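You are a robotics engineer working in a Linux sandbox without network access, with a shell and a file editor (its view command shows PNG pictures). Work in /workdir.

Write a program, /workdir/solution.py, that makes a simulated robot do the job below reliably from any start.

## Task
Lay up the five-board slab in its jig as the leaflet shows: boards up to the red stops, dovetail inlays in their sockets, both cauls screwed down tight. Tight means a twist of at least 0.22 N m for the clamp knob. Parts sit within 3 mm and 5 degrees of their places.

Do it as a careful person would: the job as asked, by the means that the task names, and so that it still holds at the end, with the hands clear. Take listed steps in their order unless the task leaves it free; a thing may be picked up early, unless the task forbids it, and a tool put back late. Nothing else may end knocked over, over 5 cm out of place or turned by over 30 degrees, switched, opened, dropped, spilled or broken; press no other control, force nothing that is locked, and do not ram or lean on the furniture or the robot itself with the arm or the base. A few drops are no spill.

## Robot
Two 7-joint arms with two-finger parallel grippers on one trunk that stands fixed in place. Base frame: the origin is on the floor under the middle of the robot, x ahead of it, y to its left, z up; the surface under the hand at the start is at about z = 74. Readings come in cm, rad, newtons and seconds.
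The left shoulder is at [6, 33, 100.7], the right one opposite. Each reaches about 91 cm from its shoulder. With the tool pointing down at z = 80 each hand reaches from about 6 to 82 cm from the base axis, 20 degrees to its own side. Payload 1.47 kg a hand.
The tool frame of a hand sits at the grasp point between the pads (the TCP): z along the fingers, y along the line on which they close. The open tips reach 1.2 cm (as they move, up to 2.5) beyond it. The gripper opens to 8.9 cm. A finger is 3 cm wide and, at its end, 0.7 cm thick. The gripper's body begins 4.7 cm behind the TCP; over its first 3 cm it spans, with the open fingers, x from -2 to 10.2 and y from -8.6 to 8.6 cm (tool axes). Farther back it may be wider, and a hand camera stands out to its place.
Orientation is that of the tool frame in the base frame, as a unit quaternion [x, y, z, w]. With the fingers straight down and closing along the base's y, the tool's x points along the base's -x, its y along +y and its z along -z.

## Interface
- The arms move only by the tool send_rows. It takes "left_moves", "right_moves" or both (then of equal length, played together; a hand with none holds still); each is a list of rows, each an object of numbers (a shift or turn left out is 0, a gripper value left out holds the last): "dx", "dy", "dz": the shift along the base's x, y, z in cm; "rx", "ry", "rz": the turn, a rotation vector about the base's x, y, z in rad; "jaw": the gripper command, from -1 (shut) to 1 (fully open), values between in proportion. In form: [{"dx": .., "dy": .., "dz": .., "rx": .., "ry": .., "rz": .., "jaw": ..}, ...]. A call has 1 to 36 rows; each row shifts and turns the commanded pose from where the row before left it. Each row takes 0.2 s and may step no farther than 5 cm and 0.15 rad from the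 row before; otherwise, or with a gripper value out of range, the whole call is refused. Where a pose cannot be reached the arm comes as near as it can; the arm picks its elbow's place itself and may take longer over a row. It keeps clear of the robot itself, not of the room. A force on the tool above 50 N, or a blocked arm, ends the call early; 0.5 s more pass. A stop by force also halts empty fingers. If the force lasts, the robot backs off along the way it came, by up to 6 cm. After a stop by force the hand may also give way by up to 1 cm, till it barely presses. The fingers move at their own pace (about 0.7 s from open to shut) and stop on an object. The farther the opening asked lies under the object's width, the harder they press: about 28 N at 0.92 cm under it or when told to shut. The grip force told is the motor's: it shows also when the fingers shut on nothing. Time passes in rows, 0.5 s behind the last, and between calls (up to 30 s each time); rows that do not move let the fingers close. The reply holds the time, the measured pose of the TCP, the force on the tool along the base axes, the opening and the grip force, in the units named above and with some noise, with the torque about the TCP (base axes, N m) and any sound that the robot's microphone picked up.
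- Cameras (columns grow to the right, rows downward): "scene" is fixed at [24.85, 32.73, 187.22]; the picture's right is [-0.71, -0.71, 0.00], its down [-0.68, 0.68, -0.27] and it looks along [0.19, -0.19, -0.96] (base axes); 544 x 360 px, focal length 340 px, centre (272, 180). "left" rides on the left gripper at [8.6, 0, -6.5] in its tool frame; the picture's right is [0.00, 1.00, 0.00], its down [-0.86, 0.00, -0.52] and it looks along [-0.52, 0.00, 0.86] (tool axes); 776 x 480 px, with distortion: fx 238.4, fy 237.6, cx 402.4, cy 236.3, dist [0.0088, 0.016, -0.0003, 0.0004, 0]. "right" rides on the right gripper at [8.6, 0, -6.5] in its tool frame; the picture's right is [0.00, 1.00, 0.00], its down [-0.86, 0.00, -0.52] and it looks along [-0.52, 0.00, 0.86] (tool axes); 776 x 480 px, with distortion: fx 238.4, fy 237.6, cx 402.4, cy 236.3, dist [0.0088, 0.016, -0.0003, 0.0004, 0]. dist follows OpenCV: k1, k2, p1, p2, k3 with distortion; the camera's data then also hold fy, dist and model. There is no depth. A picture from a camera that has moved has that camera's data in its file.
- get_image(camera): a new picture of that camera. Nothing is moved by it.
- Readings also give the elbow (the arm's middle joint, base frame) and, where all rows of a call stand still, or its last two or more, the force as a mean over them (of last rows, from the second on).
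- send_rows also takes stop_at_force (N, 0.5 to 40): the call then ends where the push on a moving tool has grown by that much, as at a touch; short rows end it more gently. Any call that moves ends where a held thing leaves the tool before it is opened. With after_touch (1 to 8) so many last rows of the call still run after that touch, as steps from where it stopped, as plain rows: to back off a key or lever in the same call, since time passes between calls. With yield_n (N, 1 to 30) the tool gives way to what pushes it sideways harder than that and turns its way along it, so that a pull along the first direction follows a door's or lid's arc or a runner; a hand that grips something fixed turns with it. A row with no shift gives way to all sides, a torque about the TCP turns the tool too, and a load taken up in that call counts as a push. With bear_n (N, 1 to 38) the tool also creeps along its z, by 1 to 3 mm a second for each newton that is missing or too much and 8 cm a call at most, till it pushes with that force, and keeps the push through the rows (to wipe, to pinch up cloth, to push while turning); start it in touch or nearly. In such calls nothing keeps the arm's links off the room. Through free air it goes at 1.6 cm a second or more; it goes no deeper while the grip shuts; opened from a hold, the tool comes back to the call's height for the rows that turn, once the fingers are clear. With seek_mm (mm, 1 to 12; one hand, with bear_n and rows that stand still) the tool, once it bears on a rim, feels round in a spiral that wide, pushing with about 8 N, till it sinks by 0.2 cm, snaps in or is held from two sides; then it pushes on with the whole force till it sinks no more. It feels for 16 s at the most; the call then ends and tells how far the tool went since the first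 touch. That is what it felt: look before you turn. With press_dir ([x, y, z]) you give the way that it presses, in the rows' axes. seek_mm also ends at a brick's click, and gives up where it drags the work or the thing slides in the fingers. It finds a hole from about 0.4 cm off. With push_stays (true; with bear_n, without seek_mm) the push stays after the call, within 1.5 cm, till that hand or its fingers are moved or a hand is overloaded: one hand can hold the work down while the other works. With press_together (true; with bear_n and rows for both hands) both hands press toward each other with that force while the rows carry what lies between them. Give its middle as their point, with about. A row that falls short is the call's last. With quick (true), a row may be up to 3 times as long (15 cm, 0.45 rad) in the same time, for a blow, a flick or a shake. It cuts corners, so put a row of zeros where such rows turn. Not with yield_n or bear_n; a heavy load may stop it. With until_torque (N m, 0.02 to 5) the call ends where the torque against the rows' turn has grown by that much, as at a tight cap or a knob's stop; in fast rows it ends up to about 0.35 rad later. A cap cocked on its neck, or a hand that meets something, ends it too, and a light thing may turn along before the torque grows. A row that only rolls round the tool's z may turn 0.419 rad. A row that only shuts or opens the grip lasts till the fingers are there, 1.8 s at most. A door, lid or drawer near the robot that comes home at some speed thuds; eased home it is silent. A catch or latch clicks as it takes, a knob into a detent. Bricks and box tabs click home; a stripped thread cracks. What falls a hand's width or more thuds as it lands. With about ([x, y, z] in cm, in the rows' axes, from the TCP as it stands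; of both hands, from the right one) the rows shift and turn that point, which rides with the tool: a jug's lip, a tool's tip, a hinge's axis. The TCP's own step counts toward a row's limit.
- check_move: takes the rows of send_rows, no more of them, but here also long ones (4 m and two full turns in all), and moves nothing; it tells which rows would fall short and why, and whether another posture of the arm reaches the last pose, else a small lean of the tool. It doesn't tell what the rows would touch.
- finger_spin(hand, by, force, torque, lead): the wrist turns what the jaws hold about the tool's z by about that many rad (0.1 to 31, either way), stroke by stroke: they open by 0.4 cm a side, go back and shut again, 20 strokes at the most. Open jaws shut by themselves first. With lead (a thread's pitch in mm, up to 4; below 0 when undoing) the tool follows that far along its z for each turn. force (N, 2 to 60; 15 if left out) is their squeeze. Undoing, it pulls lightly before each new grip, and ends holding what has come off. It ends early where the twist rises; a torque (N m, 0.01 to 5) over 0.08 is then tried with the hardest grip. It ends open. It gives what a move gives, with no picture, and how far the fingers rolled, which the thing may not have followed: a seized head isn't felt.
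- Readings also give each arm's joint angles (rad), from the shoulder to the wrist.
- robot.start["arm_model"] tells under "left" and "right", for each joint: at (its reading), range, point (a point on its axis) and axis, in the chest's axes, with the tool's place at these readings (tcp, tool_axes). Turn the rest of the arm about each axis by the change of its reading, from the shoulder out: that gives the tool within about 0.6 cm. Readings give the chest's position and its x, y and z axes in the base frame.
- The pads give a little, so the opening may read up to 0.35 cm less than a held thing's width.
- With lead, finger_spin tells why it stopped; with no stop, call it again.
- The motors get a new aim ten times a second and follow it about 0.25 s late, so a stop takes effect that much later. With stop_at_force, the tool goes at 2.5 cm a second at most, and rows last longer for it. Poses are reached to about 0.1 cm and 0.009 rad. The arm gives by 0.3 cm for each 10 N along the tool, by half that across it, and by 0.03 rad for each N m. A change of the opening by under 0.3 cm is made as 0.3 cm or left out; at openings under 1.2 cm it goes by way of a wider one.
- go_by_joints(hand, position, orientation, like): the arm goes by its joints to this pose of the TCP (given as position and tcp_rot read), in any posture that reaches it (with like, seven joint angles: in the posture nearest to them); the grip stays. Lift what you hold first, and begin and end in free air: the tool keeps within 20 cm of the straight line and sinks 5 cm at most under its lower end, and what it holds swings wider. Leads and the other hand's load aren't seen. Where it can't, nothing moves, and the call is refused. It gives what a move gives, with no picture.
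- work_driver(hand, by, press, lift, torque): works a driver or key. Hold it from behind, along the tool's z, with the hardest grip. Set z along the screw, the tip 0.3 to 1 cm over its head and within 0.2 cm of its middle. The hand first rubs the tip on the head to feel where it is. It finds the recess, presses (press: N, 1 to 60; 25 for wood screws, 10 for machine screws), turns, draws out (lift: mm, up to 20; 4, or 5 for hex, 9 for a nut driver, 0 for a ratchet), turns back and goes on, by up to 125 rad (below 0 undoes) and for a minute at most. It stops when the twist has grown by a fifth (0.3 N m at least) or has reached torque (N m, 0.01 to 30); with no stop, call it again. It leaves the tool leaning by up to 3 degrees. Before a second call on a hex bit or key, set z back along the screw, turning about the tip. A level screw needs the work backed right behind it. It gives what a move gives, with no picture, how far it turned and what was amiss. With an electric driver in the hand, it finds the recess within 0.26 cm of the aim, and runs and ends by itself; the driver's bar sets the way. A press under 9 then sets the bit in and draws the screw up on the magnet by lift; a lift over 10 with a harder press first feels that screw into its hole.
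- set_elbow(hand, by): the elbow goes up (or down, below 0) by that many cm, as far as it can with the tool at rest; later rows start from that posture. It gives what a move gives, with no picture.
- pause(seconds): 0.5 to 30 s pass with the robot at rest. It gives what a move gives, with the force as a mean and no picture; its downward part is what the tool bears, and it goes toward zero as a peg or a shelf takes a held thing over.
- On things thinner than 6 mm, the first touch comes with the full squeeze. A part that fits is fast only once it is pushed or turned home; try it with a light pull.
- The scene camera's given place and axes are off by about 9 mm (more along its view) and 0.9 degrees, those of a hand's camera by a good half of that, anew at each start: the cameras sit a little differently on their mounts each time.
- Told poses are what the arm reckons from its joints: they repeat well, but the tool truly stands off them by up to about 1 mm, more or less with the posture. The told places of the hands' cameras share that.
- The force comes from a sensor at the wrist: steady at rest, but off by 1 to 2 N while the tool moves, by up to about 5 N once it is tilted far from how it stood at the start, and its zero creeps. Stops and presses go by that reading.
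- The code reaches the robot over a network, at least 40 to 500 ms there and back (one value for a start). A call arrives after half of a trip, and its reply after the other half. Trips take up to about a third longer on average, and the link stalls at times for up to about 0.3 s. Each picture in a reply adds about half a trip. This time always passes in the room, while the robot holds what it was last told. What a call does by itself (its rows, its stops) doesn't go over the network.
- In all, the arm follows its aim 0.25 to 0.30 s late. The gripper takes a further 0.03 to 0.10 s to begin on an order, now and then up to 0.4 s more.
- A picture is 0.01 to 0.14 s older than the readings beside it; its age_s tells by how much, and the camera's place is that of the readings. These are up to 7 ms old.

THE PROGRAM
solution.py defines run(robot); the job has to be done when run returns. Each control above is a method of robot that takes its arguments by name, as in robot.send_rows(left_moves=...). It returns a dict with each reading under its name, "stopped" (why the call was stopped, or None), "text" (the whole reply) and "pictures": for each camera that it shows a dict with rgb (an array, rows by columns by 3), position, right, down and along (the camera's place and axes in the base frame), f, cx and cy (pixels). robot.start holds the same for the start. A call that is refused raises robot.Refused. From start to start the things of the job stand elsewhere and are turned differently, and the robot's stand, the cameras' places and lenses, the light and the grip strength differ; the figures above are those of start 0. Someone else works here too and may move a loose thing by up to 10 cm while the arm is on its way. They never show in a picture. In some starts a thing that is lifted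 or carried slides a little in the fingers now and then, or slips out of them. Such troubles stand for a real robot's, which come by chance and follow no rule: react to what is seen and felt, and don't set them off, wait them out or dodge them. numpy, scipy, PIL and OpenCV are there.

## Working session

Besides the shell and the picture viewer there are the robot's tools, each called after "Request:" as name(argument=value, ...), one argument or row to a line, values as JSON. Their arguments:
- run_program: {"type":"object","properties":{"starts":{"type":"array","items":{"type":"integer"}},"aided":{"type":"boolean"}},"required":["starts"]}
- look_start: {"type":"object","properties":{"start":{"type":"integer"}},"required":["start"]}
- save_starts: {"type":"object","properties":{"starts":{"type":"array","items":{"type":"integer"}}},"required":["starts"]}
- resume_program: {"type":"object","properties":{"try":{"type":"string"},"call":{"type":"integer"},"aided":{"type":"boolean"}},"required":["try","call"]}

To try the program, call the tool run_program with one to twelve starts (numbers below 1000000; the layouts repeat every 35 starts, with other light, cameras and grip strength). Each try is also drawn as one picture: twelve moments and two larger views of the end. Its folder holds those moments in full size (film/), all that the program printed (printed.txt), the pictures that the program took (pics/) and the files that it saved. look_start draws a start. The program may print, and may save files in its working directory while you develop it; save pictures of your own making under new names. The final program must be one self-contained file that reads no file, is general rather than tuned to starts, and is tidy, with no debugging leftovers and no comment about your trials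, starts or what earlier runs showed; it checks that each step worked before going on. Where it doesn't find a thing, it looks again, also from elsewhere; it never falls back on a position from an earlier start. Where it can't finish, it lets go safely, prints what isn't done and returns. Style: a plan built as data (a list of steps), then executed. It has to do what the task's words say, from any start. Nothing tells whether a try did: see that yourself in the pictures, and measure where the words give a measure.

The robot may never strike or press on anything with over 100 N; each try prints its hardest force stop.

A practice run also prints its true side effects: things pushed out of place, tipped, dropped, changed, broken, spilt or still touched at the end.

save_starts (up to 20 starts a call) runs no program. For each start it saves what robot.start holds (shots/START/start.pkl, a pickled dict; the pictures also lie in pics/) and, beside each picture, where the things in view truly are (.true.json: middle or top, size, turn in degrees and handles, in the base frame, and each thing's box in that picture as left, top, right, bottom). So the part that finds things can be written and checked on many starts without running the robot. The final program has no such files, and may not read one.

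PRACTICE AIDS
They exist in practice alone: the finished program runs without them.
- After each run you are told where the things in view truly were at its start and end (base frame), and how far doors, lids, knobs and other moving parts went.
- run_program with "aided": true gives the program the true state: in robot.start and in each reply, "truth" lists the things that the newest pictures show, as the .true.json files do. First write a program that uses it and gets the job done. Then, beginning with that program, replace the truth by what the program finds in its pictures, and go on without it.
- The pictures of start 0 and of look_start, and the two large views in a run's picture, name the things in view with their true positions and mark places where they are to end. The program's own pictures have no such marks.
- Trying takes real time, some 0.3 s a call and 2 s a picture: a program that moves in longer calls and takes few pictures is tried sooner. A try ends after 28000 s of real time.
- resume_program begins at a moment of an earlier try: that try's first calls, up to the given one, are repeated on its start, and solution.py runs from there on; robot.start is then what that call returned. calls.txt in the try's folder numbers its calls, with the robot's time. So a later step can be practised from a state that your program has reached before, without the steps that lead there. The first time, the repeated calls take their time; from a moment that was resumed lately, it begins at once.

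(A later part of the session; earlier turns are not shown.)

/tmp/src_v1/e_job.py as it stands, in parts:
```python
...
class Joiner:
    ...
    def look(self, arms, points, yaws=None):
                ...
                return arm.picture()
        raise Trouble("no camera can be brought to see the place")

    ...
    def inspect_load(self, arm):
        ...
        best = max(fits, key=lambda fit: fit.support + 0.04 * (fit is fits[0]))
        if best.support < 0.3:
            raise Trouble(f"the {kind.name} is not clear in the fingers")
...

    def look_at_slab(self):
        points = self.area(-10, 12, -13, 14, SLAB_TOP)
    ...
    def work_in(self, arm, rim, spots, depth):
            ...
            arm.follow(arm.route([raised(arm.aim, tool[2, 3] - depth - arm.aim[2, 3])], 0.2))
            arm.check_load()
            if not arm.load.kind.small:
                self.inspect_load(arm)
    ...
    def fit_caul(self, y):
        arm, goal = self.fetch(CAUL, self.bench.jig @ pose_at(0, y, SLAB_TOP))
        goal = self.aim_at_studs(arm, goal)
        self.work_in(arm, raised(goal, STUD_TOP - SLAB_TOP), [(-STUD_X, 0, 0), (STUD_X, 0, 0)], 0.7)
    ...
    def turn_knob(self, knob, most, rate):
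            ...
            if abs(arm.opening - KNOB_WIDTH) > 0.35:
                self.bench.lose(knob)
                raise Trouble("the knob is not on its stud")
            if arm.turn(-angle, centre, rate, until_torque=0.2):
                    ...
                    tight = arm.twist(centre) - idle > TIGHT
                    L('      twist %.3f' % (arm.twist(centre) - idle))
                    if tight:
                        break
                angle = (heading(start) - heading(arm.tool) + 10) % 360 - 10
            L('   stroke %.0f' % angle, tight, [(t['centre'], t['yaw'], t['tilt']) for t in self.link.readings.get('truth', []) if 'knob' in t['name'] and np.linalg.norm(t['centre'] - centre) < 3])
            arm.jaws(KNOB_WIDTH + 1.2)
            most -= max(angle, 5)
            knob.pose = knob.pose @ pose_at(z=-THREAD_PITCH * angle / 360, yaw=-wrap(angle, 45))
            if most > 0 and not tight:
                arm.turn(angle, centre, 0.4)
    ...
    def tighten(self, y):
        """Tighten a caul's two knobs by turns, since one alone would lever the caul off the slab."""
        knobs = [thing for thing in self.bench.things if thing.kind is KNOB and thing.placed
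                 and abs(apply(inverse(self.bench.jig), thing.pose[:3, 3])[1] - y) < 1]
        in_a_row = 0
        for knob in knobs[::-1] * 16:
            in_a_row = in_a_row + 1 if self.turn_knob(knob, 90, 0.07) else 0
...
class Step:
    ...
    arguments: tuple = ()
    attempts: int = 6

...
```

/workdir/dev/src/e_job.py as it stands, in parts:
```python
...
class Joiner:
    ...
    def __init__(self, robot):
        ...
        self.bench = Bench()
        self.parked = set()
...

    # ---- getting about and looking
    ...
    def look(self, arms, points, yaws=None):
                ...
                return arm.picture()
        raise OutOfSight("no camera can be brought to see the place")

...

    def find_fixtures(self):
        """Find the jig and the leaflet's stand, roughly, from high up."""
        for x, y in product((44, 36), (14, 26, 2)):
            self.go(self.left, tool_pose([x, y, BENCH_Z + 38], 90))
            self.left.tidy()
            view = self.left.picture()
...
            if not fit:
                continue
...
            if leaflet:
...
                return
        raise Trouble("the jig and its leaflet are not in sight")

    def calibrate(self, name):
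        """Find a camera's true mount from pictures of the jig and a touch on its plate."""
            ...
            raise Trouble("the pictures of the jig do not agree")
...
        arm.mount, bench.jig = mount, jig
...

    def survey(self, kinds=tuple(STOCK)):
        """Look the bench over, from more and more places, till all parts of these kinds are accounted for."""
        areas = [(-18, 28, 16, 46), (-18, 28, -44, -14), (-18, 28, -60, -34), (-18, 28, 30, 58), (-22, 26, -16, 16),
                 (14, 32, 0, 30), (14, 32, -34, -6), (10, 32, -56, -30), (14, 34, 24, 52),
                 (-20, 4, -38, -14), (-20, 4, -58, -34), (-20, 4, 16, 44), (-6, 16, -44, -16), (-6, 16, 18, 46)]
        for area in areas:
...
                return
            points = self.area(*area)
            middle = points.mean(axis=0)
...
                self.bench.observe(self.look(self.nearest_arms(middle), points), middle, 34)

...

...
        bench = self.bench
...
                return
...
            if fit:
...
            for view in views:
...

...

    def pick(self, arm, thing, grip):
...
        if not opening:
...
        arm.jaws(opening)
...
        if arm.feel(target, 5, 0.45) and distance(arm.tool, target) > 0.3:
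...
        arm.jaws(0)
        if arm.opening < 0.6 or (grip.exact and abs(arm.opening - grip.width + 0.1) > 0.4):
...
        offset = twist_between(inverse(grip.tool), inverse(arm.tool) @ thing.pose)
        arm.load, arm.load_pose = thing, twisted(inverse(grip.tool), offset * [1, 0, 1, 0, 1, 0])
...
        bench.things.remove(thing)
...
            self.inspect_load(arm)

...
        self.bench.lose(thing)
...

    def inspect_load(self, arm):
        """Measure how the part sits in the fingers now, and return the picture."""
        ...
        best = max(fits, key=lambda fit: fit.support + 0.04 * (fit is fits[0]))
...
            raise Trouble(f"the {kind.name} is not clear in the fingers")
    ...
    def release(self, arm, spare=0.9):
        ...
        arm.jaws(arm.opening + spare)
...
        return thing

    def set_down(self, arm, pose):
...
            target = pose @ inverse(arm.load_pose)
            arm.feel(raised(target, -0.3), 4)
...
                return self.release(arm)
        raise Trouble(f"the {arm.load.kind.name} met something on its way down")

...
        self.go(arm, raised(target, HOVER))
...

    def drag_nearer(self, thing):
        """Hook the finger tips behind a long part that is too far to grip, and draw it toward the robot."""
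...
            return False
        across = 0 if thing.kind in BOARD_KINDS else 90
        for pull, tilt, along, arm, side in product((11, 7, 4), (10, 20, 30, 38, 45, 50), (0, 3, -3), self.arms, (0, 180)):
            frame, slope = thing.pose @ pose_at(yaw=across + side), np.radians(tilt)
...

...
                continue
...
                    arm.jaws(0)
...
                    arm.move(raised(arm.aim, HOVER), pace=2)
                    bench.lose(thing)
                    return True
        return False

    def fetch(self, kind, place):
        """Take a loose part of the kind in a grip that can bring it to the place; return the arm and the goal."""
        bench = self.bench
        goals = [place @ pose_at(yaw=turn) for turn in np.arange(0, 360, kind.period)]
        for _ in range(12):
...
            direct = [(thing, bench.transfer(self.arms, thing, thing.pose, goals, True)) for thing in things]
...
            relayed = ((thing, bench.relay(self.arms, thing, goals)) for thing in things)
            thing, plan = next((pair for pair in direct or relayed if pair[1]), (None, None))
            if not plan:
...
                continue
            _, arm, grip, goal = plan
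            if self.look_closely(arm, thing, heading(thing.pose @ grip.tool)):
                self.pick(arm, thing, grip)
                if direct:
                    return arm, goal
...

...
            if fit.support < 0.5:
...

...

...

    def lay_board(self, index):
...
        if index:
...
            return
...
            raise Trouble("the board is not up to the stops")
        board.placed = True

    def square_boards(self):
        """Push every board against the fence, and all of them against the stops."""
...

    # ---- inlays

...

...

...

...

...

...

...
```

```bash
cd /workdir && cat > /tmp/e2.py <<'E'
exec(open('/workdir/dev/ed.py').read())
sub('b','''        self.set_mount(mount)

    def set_mount(self, mount):
        self.camera = self.told if mount is None else self.told @ mount
        self.eye = self.camera[:3, 3]
        self.hand_margin = 0.9 if mount is None else 0.15
''','''        self.camera = self.told if mount is None else self.told @ mount
        self.hand_margin = 0.9 if mount is None else 0.15

    @property
    def eye(self):
        return self.camera[:3, 3]
''')
sub('e','''        self.parked = set()
''','''        self.parked = set()
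        self.upset = False
''')
fn('e','find_fixtures','''
    def find_fixtures(self):
        """Find the jig and the leaflet's stand, roughly, from high up."""
        for x, y in product((44, 36), (14, 26, 2)):
            self.go(self.left, tool_pose([x, y, BENCH_Z + 38], 90))
            self.left.tidy()
            view = self.left.picture()
            fit = find_jig(view)
            if not fit:
                continue
            jig = Thing(JIG, pose_at(*fit.pose[:2, 3], BENCH_Z, heading(fit.pose)))
            view.camera = jig.pose @ inverse(fit.pose) @ view.camera
            view.bench_tint = view.common_tints(jig.pose[:3, 3], 19, [jig])[0]
            leaflet = find_leaflet(view, jig.pose)
            if leaflet:
                self.bench.jig, self.bench.things = jig.pose, [jig, Thing(LEAFLET, leaflet.pose)]
                return
        raise Trouble("the jig and its leaflet are not in sight")
''')
sub('e','''        arm.mount, bench.jig = mount, jig
        bench.things[0].pose = jig
''','''        for fixture in bench.things:
            fixture.pose = jig @ inverse(bench.jig) @ fixture.pose
        arm.mount, bench.jig = mount, jig
        arm.bench_tint = np.median([view.common_tints(jig[:3, 3], 19, bench.things)[0] for view, _ in sightings], axis=0)
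''')
fn('e','survey','''
    def survey(self, kinds=tuple(STOCK)):
        """Look the bench over, from more and more places, till all parts of these kinds are accounted for."""
        areas = [(-18, 28, 16, 46), (-18, 28, -44, -14), (-18, 28, -60, -34), (-18, 28, 30, 58), (-22, 26, -16, 16),
                 (14, 32, 0, 30), (14, 32, -34, -6), (10, 32, -56, -30), (14, 34, 24, 52),
                 (-20, 4, -38, -14), (-20, 4, -58, -34), (-20, 4, 16, 44), (-6, 16, -44, -16), (-6, 16, 18, 46)]
        for area in areas:
            if not any(self.bench.missing(kind) for kind in kinds):
                return
            points = self.area(*area)
            middle = points.mean(axis=0)
            with suppress(OutOfSight):
                self.bench.observe(self.look(self.nearest_arms(middle), points), middle, 34)

    def look_round(self, kind, spot, half):
        """Look at a patch from three sides for a part that lies anyhow; return the pictures and its fit, if any."""
        middle, views = np.r_[spot[:2], self.bench.level], []
        points = np.array(prism(polygon(half, 8, *spot[:2]), spot[2] - 2, spot[2] + 2))
        for yaws in ((-80, -50, -110, -140), (0, 25, -25), (80, 50, 110, 140)):
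            with suppress(OutOfSight):
                views.append(self.look(self.nearest_arms(middle), points, yaws))
        fit = locate(views, kind, self.bench.things, middle, half + max(kind.size) / 2) if len(views) > 1 else None
        return views, fit

    def hunt(self, kind, near, patches):
        """Search so many patches of the bench, the nearest to a point first, for a stray part."""
        bench = self.bench
        grid = apply(bench.jig, list(product((-9, 8, 24), range(-51, 52, 17), [2.5])))
        for spot in sorted([np.r_[near[:2], bench.level + 2.5], *grid], key=lambda spot: np.linalg.norm(spot - near))[:patches]:
            if not bench.missing(kind):
                return
            views, fit = self.look_round(kind, spot, 10)
            if fit and kind.small:
                fit = self.look_round(kind, Thing(kind, fit.pose).middle, 4)[1]
            if fit:
                bench.add(kind, fit.pose)
            for view in views:
                bench.observe(view, spot, 16)

    def find_lost(self):
        for thing in list(self.bench.lost):
            self.hunt(thing.kind, thing.middle, 6)
            self.bench.lost = [other for other in self.bench.lost if other is not thing]

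    def loose_parts(self, kind, place):
        """The loose parts of a kind, the handiest for a place first; one that lies on the jig must go first."""
        bench = self.bench
        self.find_lost()
        if not bench.loose(kind):
            self.survey([kind])
        if not bench.loose(kind):
            self.hunt(kind, place[:3, 3], 22)
        things = sorted(bench.loose(kind), key=lambda thing: thing.failures + distance(thing.pose, place) / 100)
        if not things:
            raise Trouble(f"no {kind.name} is in sight")
        return [thing for thing in things if thing.middle[2] > bench.level + 2 and thing.failures < 4] or things
''')
fn('e','pick','''
    def pick(self, arm, thing, grip):
        bench, kind, target = self.bench, thing.kind, thing.pose @ grip.tool
        opening = bench.opening_for(target, grip.width, thing, (2.0, 1.3, 0.8, 0.6))
        if not opening:
            raise Trouble(f"no room for the fingers at the {kind.name}")
        arm.jaws(opening)
        self.go(arm, backed(target, HOVER))
        fit = bench.remeasure(arm.picture(), thing)
        if fit.support < thing.least_support - 0.1 * kind.small or distance(fit.pose, thing.pose) > 0.5:
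            self.miss(thing, f"the {kind.name} is no longer where it was")
        if arm.feel(target, 5, 0.45) and distance(arm.tool, target) > 0.3:
            self.miss(thing, f"the fingers met something above the {kind.name}")
        arm.jaws(0)
        if arm.opening < 0.6 or (grip.exact and abs(arm.opening - grip.width + 0.1) > 0.4):
            self.miss(thing, f"the fingers missed the {kind.name}")
        offset = twist_between(inverse(grip.tool), inverse(arm.tool) @ thing.pose)
        arm.load, arm.load_pose = thing, twisted(inverse(grip.tool), offset * [1, 0, 1, 0, 1, 0])
        arm.taken_at, arm.dropped = target, False
        bench.things.remove(thing)
        bottom = kind.heights(thing.pose).min() - bench.level
        if arm.feel(raised(target, max(HOVER, (STUD_TOP + 1 - bottom) * (kind is CAUL and bottom > 1))), 12, 0.5):
            raise Trouble(f"the {kind.name} is caught on something")
        if not kind.small:
            self.inspect_load(arm)

    def miss(self, thing, complaint):
        self.bench.lose(thing)
        raise Trouble(complaint)
''')
sub('e','if best.support < 0.3:','if best.support < (0.3 if kind.small else arm.load.least_support):')
sub('e','''        arm.move(raised(arm.aim, HOVER), pace=2)
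        return thing
''','''        arm.move(backed(arm.aim, HOVER), pace=2)
        return thing
''')
fn('e','set_down','''
    def set_down(self, arm, pose):
        """Set the load down exactly, with a new look at it if it touches too soon."""
        for _ in range(3):
            self.carry(arm, raised(pose, 3.2))
            target = pose @ inverse(arm.load_pose)
            arm.feel(raised(target, -0.3), 4)
            if arm.tool[2, 3] - target[2, 3] < 0.5:
                return self.release(arm)
        raise Trouble(f"the {arm.load.kind.name} met something on its way down")

    def set_aside(self, arm, target):
        """Lower the load by feel to where the tool is at about the target, and let go."""
        self.go(arm, raised(target, HOVER))
        arm.feel(raised(target, -0.8), 4, 0.4)
        return self.release(arm, 1.3)
''')
fn('e','fetch','''
    def slide_clear(self, thing):
        """Press the finger tips on a part that lies too close to others to be gripped, and slide it away from them."""
        bench, kind = self.bench, thing.kind
        outline = apply(thing.pose, kind.shape.points)
        outline, top = outline[outline[:, 2] > thing.middle[2] - 0.5], kind.heights(kind.levelled(thing.pose)).max()
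        presses = [(arm, tips_at(*thing.middle[:2], top, 0, heading(thing.pose) + yaw, tilt))
                   for tilt, arm, yaw in product((0, 20, 38), self.nearest_arms(thing.middle), range(0, 360, 90))]
        for way, direction in product((1.2, 2.5, 4), range(0, 360, 45 if kind.small else 90)):
            shift = way * pose_at(yaw=heading(thing.pose) + direction)[:3, 0]
            if min(bench.clearance(outline + share * shift, ignore=thing) for share in (0.5, 1)) < min(0, bench.clearance(outline, ignore=thing)) - 0.15:
                continue
            for arm, press in presses if any(bench.roomy_holds(self.arms, thing, shifted(thing.pose, shift))) else ():
                if all(np.isfinite(arm.effort(tool)) and bench.hand_clearance(tool, 0, thing) > -0.1 for tool in (press, shifted(press, shift))):
                    self.go(arm, raised(press, HOVER))
                    arm.jaws(0)
                    arm.feel(raised(press, -1), 6)
                    arm.feel(shifted(arm.aim, shift), 18)
                    arm.move(raised(arm.aim, HOVER), pace=2)
                    bench.lose(thing)
                    return True
        return False

    def fetch(self, kind, place):
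        """Take a loose part of the kind in a grip that can bring it to the place; return the arm and the goal."""
        bench = self.bench
        goals = [place @ pose_at(yaw=turn) for turn in np.arange(0, 360, kind.period)]
        for _ in range(12):
            things = self.loose_parts(kind, place)
            direct = [(thing, bench.transfer(self.arms, thing, thing.pose, goals, True)) for thing in things]
            direct = sorted(((thing, plan) for thing, plan in direct if plan), key=lambda pair: pair[1][0] + pair[0].failures)
            relayed = ((thing, bench.relay(self.arms, thing, goals)) for thing in things)
            thing, plan = next((pair for pair in direct or relayed if pair[1]), (None, None))
            if not plan:
                if not any(self.drag_nearer(thing) or self.slide_clear(thing) for thing in things):
                    self.miss(things[0], f"no way to grip the {kind.name}")
                continue
            _, arm, grip, goal = plan
            if self.look_closely(arm, thing, heading(thing.pose @ grip.tool)):
                self.pick(arm, thing, grip)
                if direct:
                    return arm, goal
                let_go_at, rest = goal
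                self.set_aside(arm, let_go_at @ inverse(arm.load_pose)).pose = rest
        raise Trouble(f"the {kind.name} could not be brought into a good grip")
''')
sub('e','''        across = 0 if thing.kind in BOARD_KINDS else 90
''','''        if thing.kind.small or thing.middle[2] > self.bench.level + 1.5:
            return False
        across = 0 if thing.kind in BOARD_KINDS else 90
''')
fn('e','measure_boards','''
    def measure_boards(self, boards):
        """Take a picture of the boards on the rails, and tell how far each lies off its place along x and y."""
        bench, points = self.bench, self.area(-10, 12, -13, 14, SLAB_TOP)
        view = self.look(self.nearest_arms(points.mean(axis=0)), points)
        jig = fit_edges([view], JIG.shape, bench.jig, search_span(0.3, 0.3, yaw=0.5), others=bench.things[1:]).pose
        for board in boards:
            guess = jig @ inverse(bench.jig) @ board.pose
            fit = fit_edges([view], board.kind.shape, guess, search_span(0.6, 0.9, yaw=1.5), others=bench.others(board))
            if fit.support < 0.5:
                self.miss(board, f"the {board.kind.name} is not seen in its place")
            board.pose = bench.jig @ inverse(jig) @ fit.pose
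        return np.array([self.offset(board)[:2, 3] for board in boards])

    def offset(self, board):
        """A board's pose in the frame of its place."""
        return inverse(self.bench.jig @ board_place(BOARD_KINDS.index(board.kind))) @ board.pose

    def laid_boards(self):
        return [thing for kind in BOARD_KINDS for thing in self.bench.things if thing.kind is kind and thing.placed]
''')
fn('e','look_at_slab','')
fn('e','lay_board','''
    def lay_board(self, index):
        """Set a board on the rails with room for the fingers, then slide it up to those before it."""
        kind, place = BOARD_KINDS[index], board_place(index)
        if index:
            self.lay_board(index - 1)
        if any(board.kind is kind for board in self.laid_boards()):
            return
        landing = self.bench.jig @ place @ pose_at(-2.1, -0.5)
        board = self.loose_parts(kind, landing)[0]
        x, y, z, *turn = twist_between(np.eye(4), self.offset(board))
        if x > 0.5 or not -3 < y < 0.3 or abs(z) > 0.25 or np.hypot(*turn[:2]) > 0.03 or abs(turn[2]) > 0.2:
            board = self.set_down(*self.fetch(kind, landing))
            x, y = self.offset(board)[:2, 3]
        self.push(place[0, 3] + x - BOARD_WIDTH / 2, 0, (1, 0, 0), -x)
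        board.pose = self.bench.jig @ place @ pose_at(0, y)
        if abs(self.measure_boards([*self.laid_boards(), board])[-1, 0]) > 0.3:
            raise Trouble("the board is not up to the stops")
        board.placed = True
''')
fn('e','square_boards','''
    def square_boards(self):
        """Push every board against the fence, and all of them against the stops."""
        self.lay_board(len(BOARDS) - 1)
        boards = self.laid_boards()
        for index, board in enumerate(boards):
            gap = max(0.3, 0.1 - self.offset(board)[1, 3])
            self.push(board_place(index)[0, 3], FENCE_Y - BOARD_LENGTH - gap, (0, 1, 0), gap)
            board.pose = self.bench.jig @ board_place(index)
        self.push(STOP_X - len(BOARDS) * BOARD_WIDTH - 0.3, 0, (1, 0, 0), 0.3)
        errors = self.measure_boards(boards)
        if abs(errors).max() > 0.2 or abs(np.diff(errors[:, 1])).max() > 0.07:
            raise Trouble("the boards are not flush")
''')
sub('e','''            arm.check_load()
''','')
sub('e','''            self.bench.lose(thing)
            raise Trouble(f"the {kind.name} is not seen in its place")''','''            self.miss(thing, f"the {kind.name} is not seen in its place")''')
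sub('e','''        arm, goal = self.fetch(INLAY, bench.jig @ socket)
''','''        if bench.in_place(INLAY, bench.jig @ socket):
            return
        arm, goal = self.fetch(INLAY, bench.jig @ socket)
''')
sub('e','''        for index in (joint, joint + 1):
            board = next(thing for thing in bench.things if thing.kind is BOARD_KINDS[index])
            place = bench.jig @ board_place(index)
''','''        for index in (joint, joint + 1):
            board, place = self.laid_boards()[index], bench.jig @ board_place(index)
''')
sub('e','''        arm, goal = self.fetch(CAUL, self.bench.jig @ pose_at(0, y, SLAB_TOP))
''','''        place = self.bench.jig @ pose_at(0, y, SLAB_TOP)
        if self.bench.in_place(CAUL, place):
            return
        arm, goal = self.fetch(CAUL, place)
''')
fn('e','start_knob','''
    def start_knob(self, x, y):
        """Set a knob on its stud and run it down till it stands just over the caul."""
        bench = self.bench
        knob = bench.in_place(KNOB, bench.jig @ pose_at(x, y, CAUL_TOP), THREAD_TOP + 0.2 - CAUL_TOP)
        if not knob:
            arm, goal = self.fetch(KNOB, bench.jig @ pose_at(x, y, STUD_TOP))
            self.work_in(arm, self.aim_at_studs(arm, goal), [(0, 0, 0)], STUD_TOP - THREAD_TOP)
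            knob = self.release(arm, 1.2)
            knob.pose, knob.placed = pose_at(*knob.pose[:2, 3], bench.level + THREAD_TOP, heading(knob.pose)), True
        turns = (knob.pose[2, 3] - bench.level - CAUL_TOP - 0.15) / THREAD_PITCH
        if turns > 0.2:
            self.turn_knob(knob, 45 * round(8 * turns), 0.4)
        return knob
''')
sub('e','''                self.bench.lose(knob)
                raise Trouble("the knob is not on its stud")''','''                self.miss(knob, "the knob is not on its stud")''')
sub('e','''                    L('      twist %.3f' % (arm.twist(centre) - idle))
''','')
s=open('dev/src/e_job.py').read();l=[x for x in s.split('\n') if "L('   stroke" in x][0];sub('e',l+'\n','')
sub('e','''            knob.pose = knob.pose @ pose_at(z=-THREAD_PITCH * angle / 360, yaw=-wrap(angle, 45))
''','''            sunk = min(THREAD_PITCH * angle / 360, centre[2] - self.bench.level - CAUL_TOP)
            knob.pose = knob.pose @ pose_at(z=-sunk, yaw=-wrap(angle, 45))
''')
sub('e','''        knobs = [thing for thing in self.bench.things if thing.kind is KNOB and thing.placed
                 and abs(apply(inverse(self.bench.jig), thing.pose[:3, 3])[1] - y) < 1]
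        in_a_row = 0
        for knob in knobs[::-1] * 16:''','''        knobs, in_a_row = [self.start_knob(x, y) for x in (-STUD_X, STUD_X)], 0
        for knob in knobs * 16:''')
fn('e','recover','''
    # ---- setbacks

    def recover(self):
        """After a failed attempt: put back what is held, get the hands clear, and find what has gone astray."""
        bench = self.bench
        for arm in self.arms if self.upset else ():
            if arm.load and not arm.holding:
                arm.load.pose = arm.tool @ arm.load_pose
                bench.lose(arm.load)
                arm.load = None
            if not arm.load:
                arm.jaws(arm.opening + 1.2)
            arm.withdraw(min(arm.tool[2, 3] + HOVER, bench.level + 18))
            if arm.load:
                bench.lose(self.set_aside(arm, arm.taken_at))
        self.upset = False
        self.find_lost()

    def give_up(self):
        """Leave nothing in the hands, and the hands clear of the work, as far as that can be done."""
        self.bench.lost = []
        for arm in sorted(self.arms, key=lambda arm: not arm.load):
            with suppress(Trouble):
                if arm.load and arm.holding:
                    arm.feel(raised(arm.aim, self.bench.level - arm.aim[2, 3]), 4, 0.5)
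            arm.load = None
            with suppress(Trouble):
                arm.jaws(arm.opening + 1.2)
                arm.withdraw(self.bench.level + 16)
                self.park(arm)
''')
fn('e','perform','''
def perform(joiner, step):
    """Try a step till it has worked, and tell whether it has."""
    for _ in range(step.attempts):
        try:
            joiner.recover()
            getattr(joiner, step.skill)(*step.arguments)
            return True
        except Trouble as trouble:
            print(f"{step.what}: {trouble}")
            joiner.upset = True
    return False
''')
sub('e','''            print("Not done: "''','''            joiner.give_up()
            print("Not done: "''')
sub('e','attempts: int = 6','attempts: int = 10')
sub('e','raise Trouble("no camera can be brought','raise OutOfSight("no camera can be brought')
sub('c','''def tool_pose(''','''class OutOfSight(Trouble):
    """A place cannot be looked at as asked; nothing has moved."""


def tool_pose(''')
# ---- debug
sub('z',"_wrap(Joiner, 'measure_boards', lambda r, *a: ' '.join(P(e) if e is not None else 'None' for e in r))",
'''_wrap(Joiner, 'measure_boards', lambda r, *a: str(r.round(2).tolist()))
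def _true(kind, at, r=14):
    return [(t['name'][:5], t['centre'], t['yaw'], t['tilt']) for t in _J[0].link.readings.get('truth', []) if kind.name.split()[0] in t['name'] and np.linalg.norm(t['centre'][:2] - at[:2]) < r]
_wrap(Joiner, 'look_round', lambda r, s, k, spot, half: f'{k.name} {spot} {half} views {len(r[0])} -> ' + (f'{Thing(k, r[1].pose).middle} {P(r[1].pose)} slant {slant(r[1].pose):.0f} sup {r[1].support:.2f}' if r[1] else 'None') + f' TRUE {_true(k, spot, 2 * half)}')
_wrap(Bench, 'lose', lambda r, s, t: f'{t.kind.name} {P(t.pose)} by {__import__("sys")._getframe(2).f_code.co_name} TRUE {_true(t.kind, t.middle, 11)}')
_wrap(Bench, 'relay', lambda r, s, arms, t, g: f'{t.kind.name} ' + (f'{r[0]:.1f} {r[1].name} from {P(t.pose @ r[2].tool)} to {P(r[3][0] @ r[2].tool)}' if r else 'None'))
_wrap(Joiner, 'turn_knob', lambda r, s, k, most, rate: f'{most} tight {r} {_true(KNOB, k.middle, 3)}')
_wrap(Joiner, 'slide_clear', lambda r, *a: r)
_wrap(Joiner, 'drag_nearer', lambda r, *a: r)
_wrap(None, 'find_leaflet', lambda r, *a: r and f'{P(r.pose)} {r.support:.2f}')
_rem = Bench.remeasure
def _r(self, view, thing):
    r = _rem(self, view, thing); L('    fit re-' + __import__('sys')._getframe(1).f_code.co_name, thing.kind.name, 'seen %.2f sup %.2f col %.2f' % (r.seen, r.support, colour_match(view, thing.kind, r.pose, self.others(thing))), twist_between(thing.pose, r.pose)[:2]); return r
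Bench.remeasure = _r''')
sub('z',"'observe', '<genexpr>')","'observe', '<genexpr>', 'locate', 'remeasure')")
sub('z',"'load', 'load_pose')","'load', 'load_pose', 'taken_at')")
E
python3 /tmp/e2.py && dev/build.sh "" && python3 -m pyflakes solution.py 2>&1 | head; python3 --version; rm -rf /tmp/src_v2; cp -r dev/src /tmp/src_v2
```

```text
python3.13: No module named pyflakes
Python 3.13.15
```

```bash
cd /workdir && cat > dev/names.py <<'E'
import ast,builtins,glob,re
src=''.join(open(f).read() for f in sorted(glob.glob('/workdir/dev/src/[a-y]_*.py')));t=ast.parse(src)
defs={n.name for n in ast.walk(t) if isinstance(n,(ast.FunctionDef,ast.ClassDef))}
stored={n.id for n in ast.walk(t) if isinstance(n,ast.Name) and isinstance(n.ctx,ast.Store)}|{n.arg for n in ast.walk(t) if isinstance(n,ast.arg)}|{(a.asname or a.name) for n in ast.walk(t) if isinstance(n,(ast.Import,ast.ImportFrom)) for a in n.names}|{n.name for n in ast.walk(t) if isinstance(n,ast.ExceptHandler)}
loads={n.id for n in ast.walk(t) if isinstance(n,ast.Name) and isinstance(n.ctx,ast.Load)}
print('undefined',loads-stored-defs-set(dir(builtins)))
print('unused',[n for n in (defs|stored)-{None,'_'} if len(re.findall(r'\b'+n+r'\b',src))<2])
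attrs={n.attr for n in ast.walk(t) if isinstance(n,ast.Attribute) and isinstance(n.ctx,ast.Store)}
print('attrs?',{n.attr for n in ast.walk(t) if isinstance(n,ast.Attribute) and ast.unparse(n.value).split('.')[-1] in('self','arm','bench','view','kind','thing','joiner','fit')}-attrs-defs-stored)
print(len(src.split('\n')),'lines, longest',max(map(len,src.split('\n'))))
E
python3 dev/names.py; cat > /tmp/b.py <<'E'
exec(open('/workdir/dev/lv.py').read())
for run in ('014_start9','009_start0'):
    j=joiner(run,10);b=j.bench
    sock=b.jig@pose_at(7.7,4.4,3.95);goals=[sock,sock@pose_at(yaw=180)]
    def rep(th,goals,tag):
        t=time.time();d=b.transfer(j.arms,th,th.pose,goals,True);r=None if d else b.relay(j.arms,th,goals)
        print(tag,P(th.pose),'direct' if d else r and f'{r[0]:.1f} {r[1].name} {P(th.pose@r[2].tool)} -> {P(r[3][0]@r[2].tool)} part {P(r[3][0])}','%.1fs'%(time.time()-t))
    if '9' in run[-1]:
        for th in b.loose(INLAY): rep(th,goals,'asis')
    th=min(b.loose(INLAY),key=lambda t:abs(t.pose[0,3]-55));p0=th.pose
    for face in ((0,1,0),(1,0,0)):
        p=INLAY.tipped(p0,np.array(face,float));th.pose=raised(p,b.level-INLAY.heights(p).min());rep(th,goals,'tipped')
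    th.pose=p0
    for k,face,g in ((KNOB,(1,0,0),b.jig@pose_at(14,10.5,8.2)),(CAUL,(0,1,0),b.jig@pose_at(0,10.5,4.95))):
        th=b.loose(k)[1];p0=th.pose;p=k.tipped(p0,np.array(face,float));th.pose=raised(p,b.level-k.heights(p).min());rep(th,[g@pose_at(yaw=a) for a in range(0,360,k.period)],k.name);th.pose=p0
E
OMP_NUM_THREADS=1 python3 /tmp/b.py
```

```text
undefined set()
unused []
attrs? set()
1783 lines, longest 153
asis (43.55 -0.85 74.02|101.7 -0.0 -0.0) 3.4 left (43.01 -0.96 77.47|11.7 -20.0 0.0) -> (52.10 -0.52 82.42|0.0 -20.0 0.0) part (52.65 -0.52 78.97|90.0 0.0 0.0) 1.1s
asis (56.65 -31.08 74.02|96.4 0.0 0.0) 1.7 right (56.65 -31.08 77.02|6.4 0.0 -0.0) -> (61.45 -0.52 81.97|45.0 -0.0 0.0) part (61.45 -0.52 78.97|135.0 0.0 0.0) 0.6s
asis (52.25 -29.76 74.02|90.0 0.0 0.0) 1.7 right (52.25 -29.76 77.02|-0.0 0.0 -0.0) -> (52.35 -20.02 77.02|0.0 -0.0 0.0) part (52.35 -20.02 74.02|90.0 0.0 0.0) 0.6s
asis (79.26 -18.83 74.02|-1.1 0.0 0.0) 3.0 right (78.97 -18.82 77.05|-1.1 -10.0 0.0) -> (65.56 -0.51 82.00|0.0 -10.0 -0.0) part (65.85 -0.51 78.97|0.0 0.0 0.0) 0.5s
asis (79.83 -25.71 74.02|22.3 0.0 -0.0) 3.0 right (79.56 -25.82 77.05|22.3 -10.0 -0.0) -> (65.64 -0.72 82.00|45.0 -10.0 0.0) part (65.85 -0.51 78.97|45.0 0.0 0.0) 0.5s
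asis (61.56 -36.95 74.02|61.5 0.0 0.0) 1.8 right (61.56 -36.95 77.02|-28.5 0.0 -0.0) -> (61.45 -0.52 81.97|0.0 -0.0 0.0) part (61.45 -0.52 78.97|90.0 0.0 0.0) 0.5s
asis (81.39 4.66 74.02|56.5 -0.0 0.0) 5.1 left (80.73 5.10 77.10|-33.5 -30.0 0.0) -> (65.85 0.28 82.05|-90.0 -30.0 -0.0) part (65.85 -0.51 78.97|0.0 0.0 0.0) 0.5s
tipped (55.45 -31.21 75.02|96.4 0.0 90.0) 5.9 right (57.44 -30.99 77.10|6.4 30.0 0.0) -> (64.74 18.89 82.08|45.0 -35.2 0.0) part (65.48 19.63 79.39|135.0 0.0 24.8) 1.4s
tipped (56.51 -29.88 75.82|96.4 -90.0 0.0) 4.2 right (56.68 -31.36 78.25|96.4 -10.0 0.0) -> (64.69 0.64 82.88|135.0 38.7 0.0) part (65.29 0.05 80.16|135.0 -41.3 0.0) 1.8s
knob (64.46 -29.52 75.69|-1.3 -90.0 0.0) 4.4 right (63.96 -29.51 77.82|-1.3 20.0 0.0) -> (65.00 -1.36 82.73|45.0 -27.3 0.0) part (66.35 -0.01 81.64|-135.0 -42.7 0.0) 1.4s
caul (59.99 -12.85 75.51|-1.3 0.0 90.0) 7.4 right (59.97 -13.85 78.67|-1.3 0.0 -0.0) -> (57.35 -18.40 77.83|0.0 0.0 -131.1) part (57.35 -15.36 76.51|0.0 -0.0 -41.1) 0.1s
tipped (53.49 -25.23 75.01|111.5 0.0 90.0) 5.7 right (55.35 -24.49 77.08|21.5 30.0 0.0) -> (50.89 -2.02 82.06|89.9 -35.2 0.0) part (50.89 -0.97 79.37|179.9 0.0 24.8) 1.3s
tipped (54.17 -23.67 75.81|111.5 -90.0 0.0) 4.0 right (54.50 -24.52 78.24|-68.5 -10.0 0.0) -> (52.05 -1.63 82.87|-45.1 38.7 0.0) part (50.33 0.09 81.95|-45.1 -41.3 0.0) 1.6s
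knob (34.65 -28.60 75.67|6.5 -90.0 0.0) 4.3 left (33.33 -28.75 77.91|-173.5 10.0 0.0) -> (47.53 0.57 82.58|-135.1 -37.3 0.0) part (47.00 0.04 80.08|44.9 -42.7 0.0) 1.5s
caul (45.42 -14.59 75.50|-0.0 0.0 90.0) 7.4 right (45.42 -15.59 78.65|-0.0 0.0 -0.0) -> (42.36 -18.33 77.82|-0.1 -0.0 -131.1) part (42.37 -15.30 76.49|-0.1 0.0 -41.1) 0.1s/tmp/b.py:12: UserWarning: Gimbal lock detected. Setting third angle to zero since it is not possible to uniquely determine all angles.
  p=INLAY.tipped(p0,np.array(face,float));th.pose=raised(p,b.level-INLAY.heights(p).min());rep(th,goals,'tipped')
/tmp/b.py:15: UserWarning: Gimbal lock detected. Setting third angle to zero since it is not possible to uniquely determine all angles.
  th=b.loose(k)[1];p0=th.pose;p=k.tipped(p0,np.array(face,float));th.pose=raised(p,b.level-k.heights(p).min());rep(th,[g@pose_at(yaw=a) for a in range(0,360,k.period)],k.name);th.pose=p0
```

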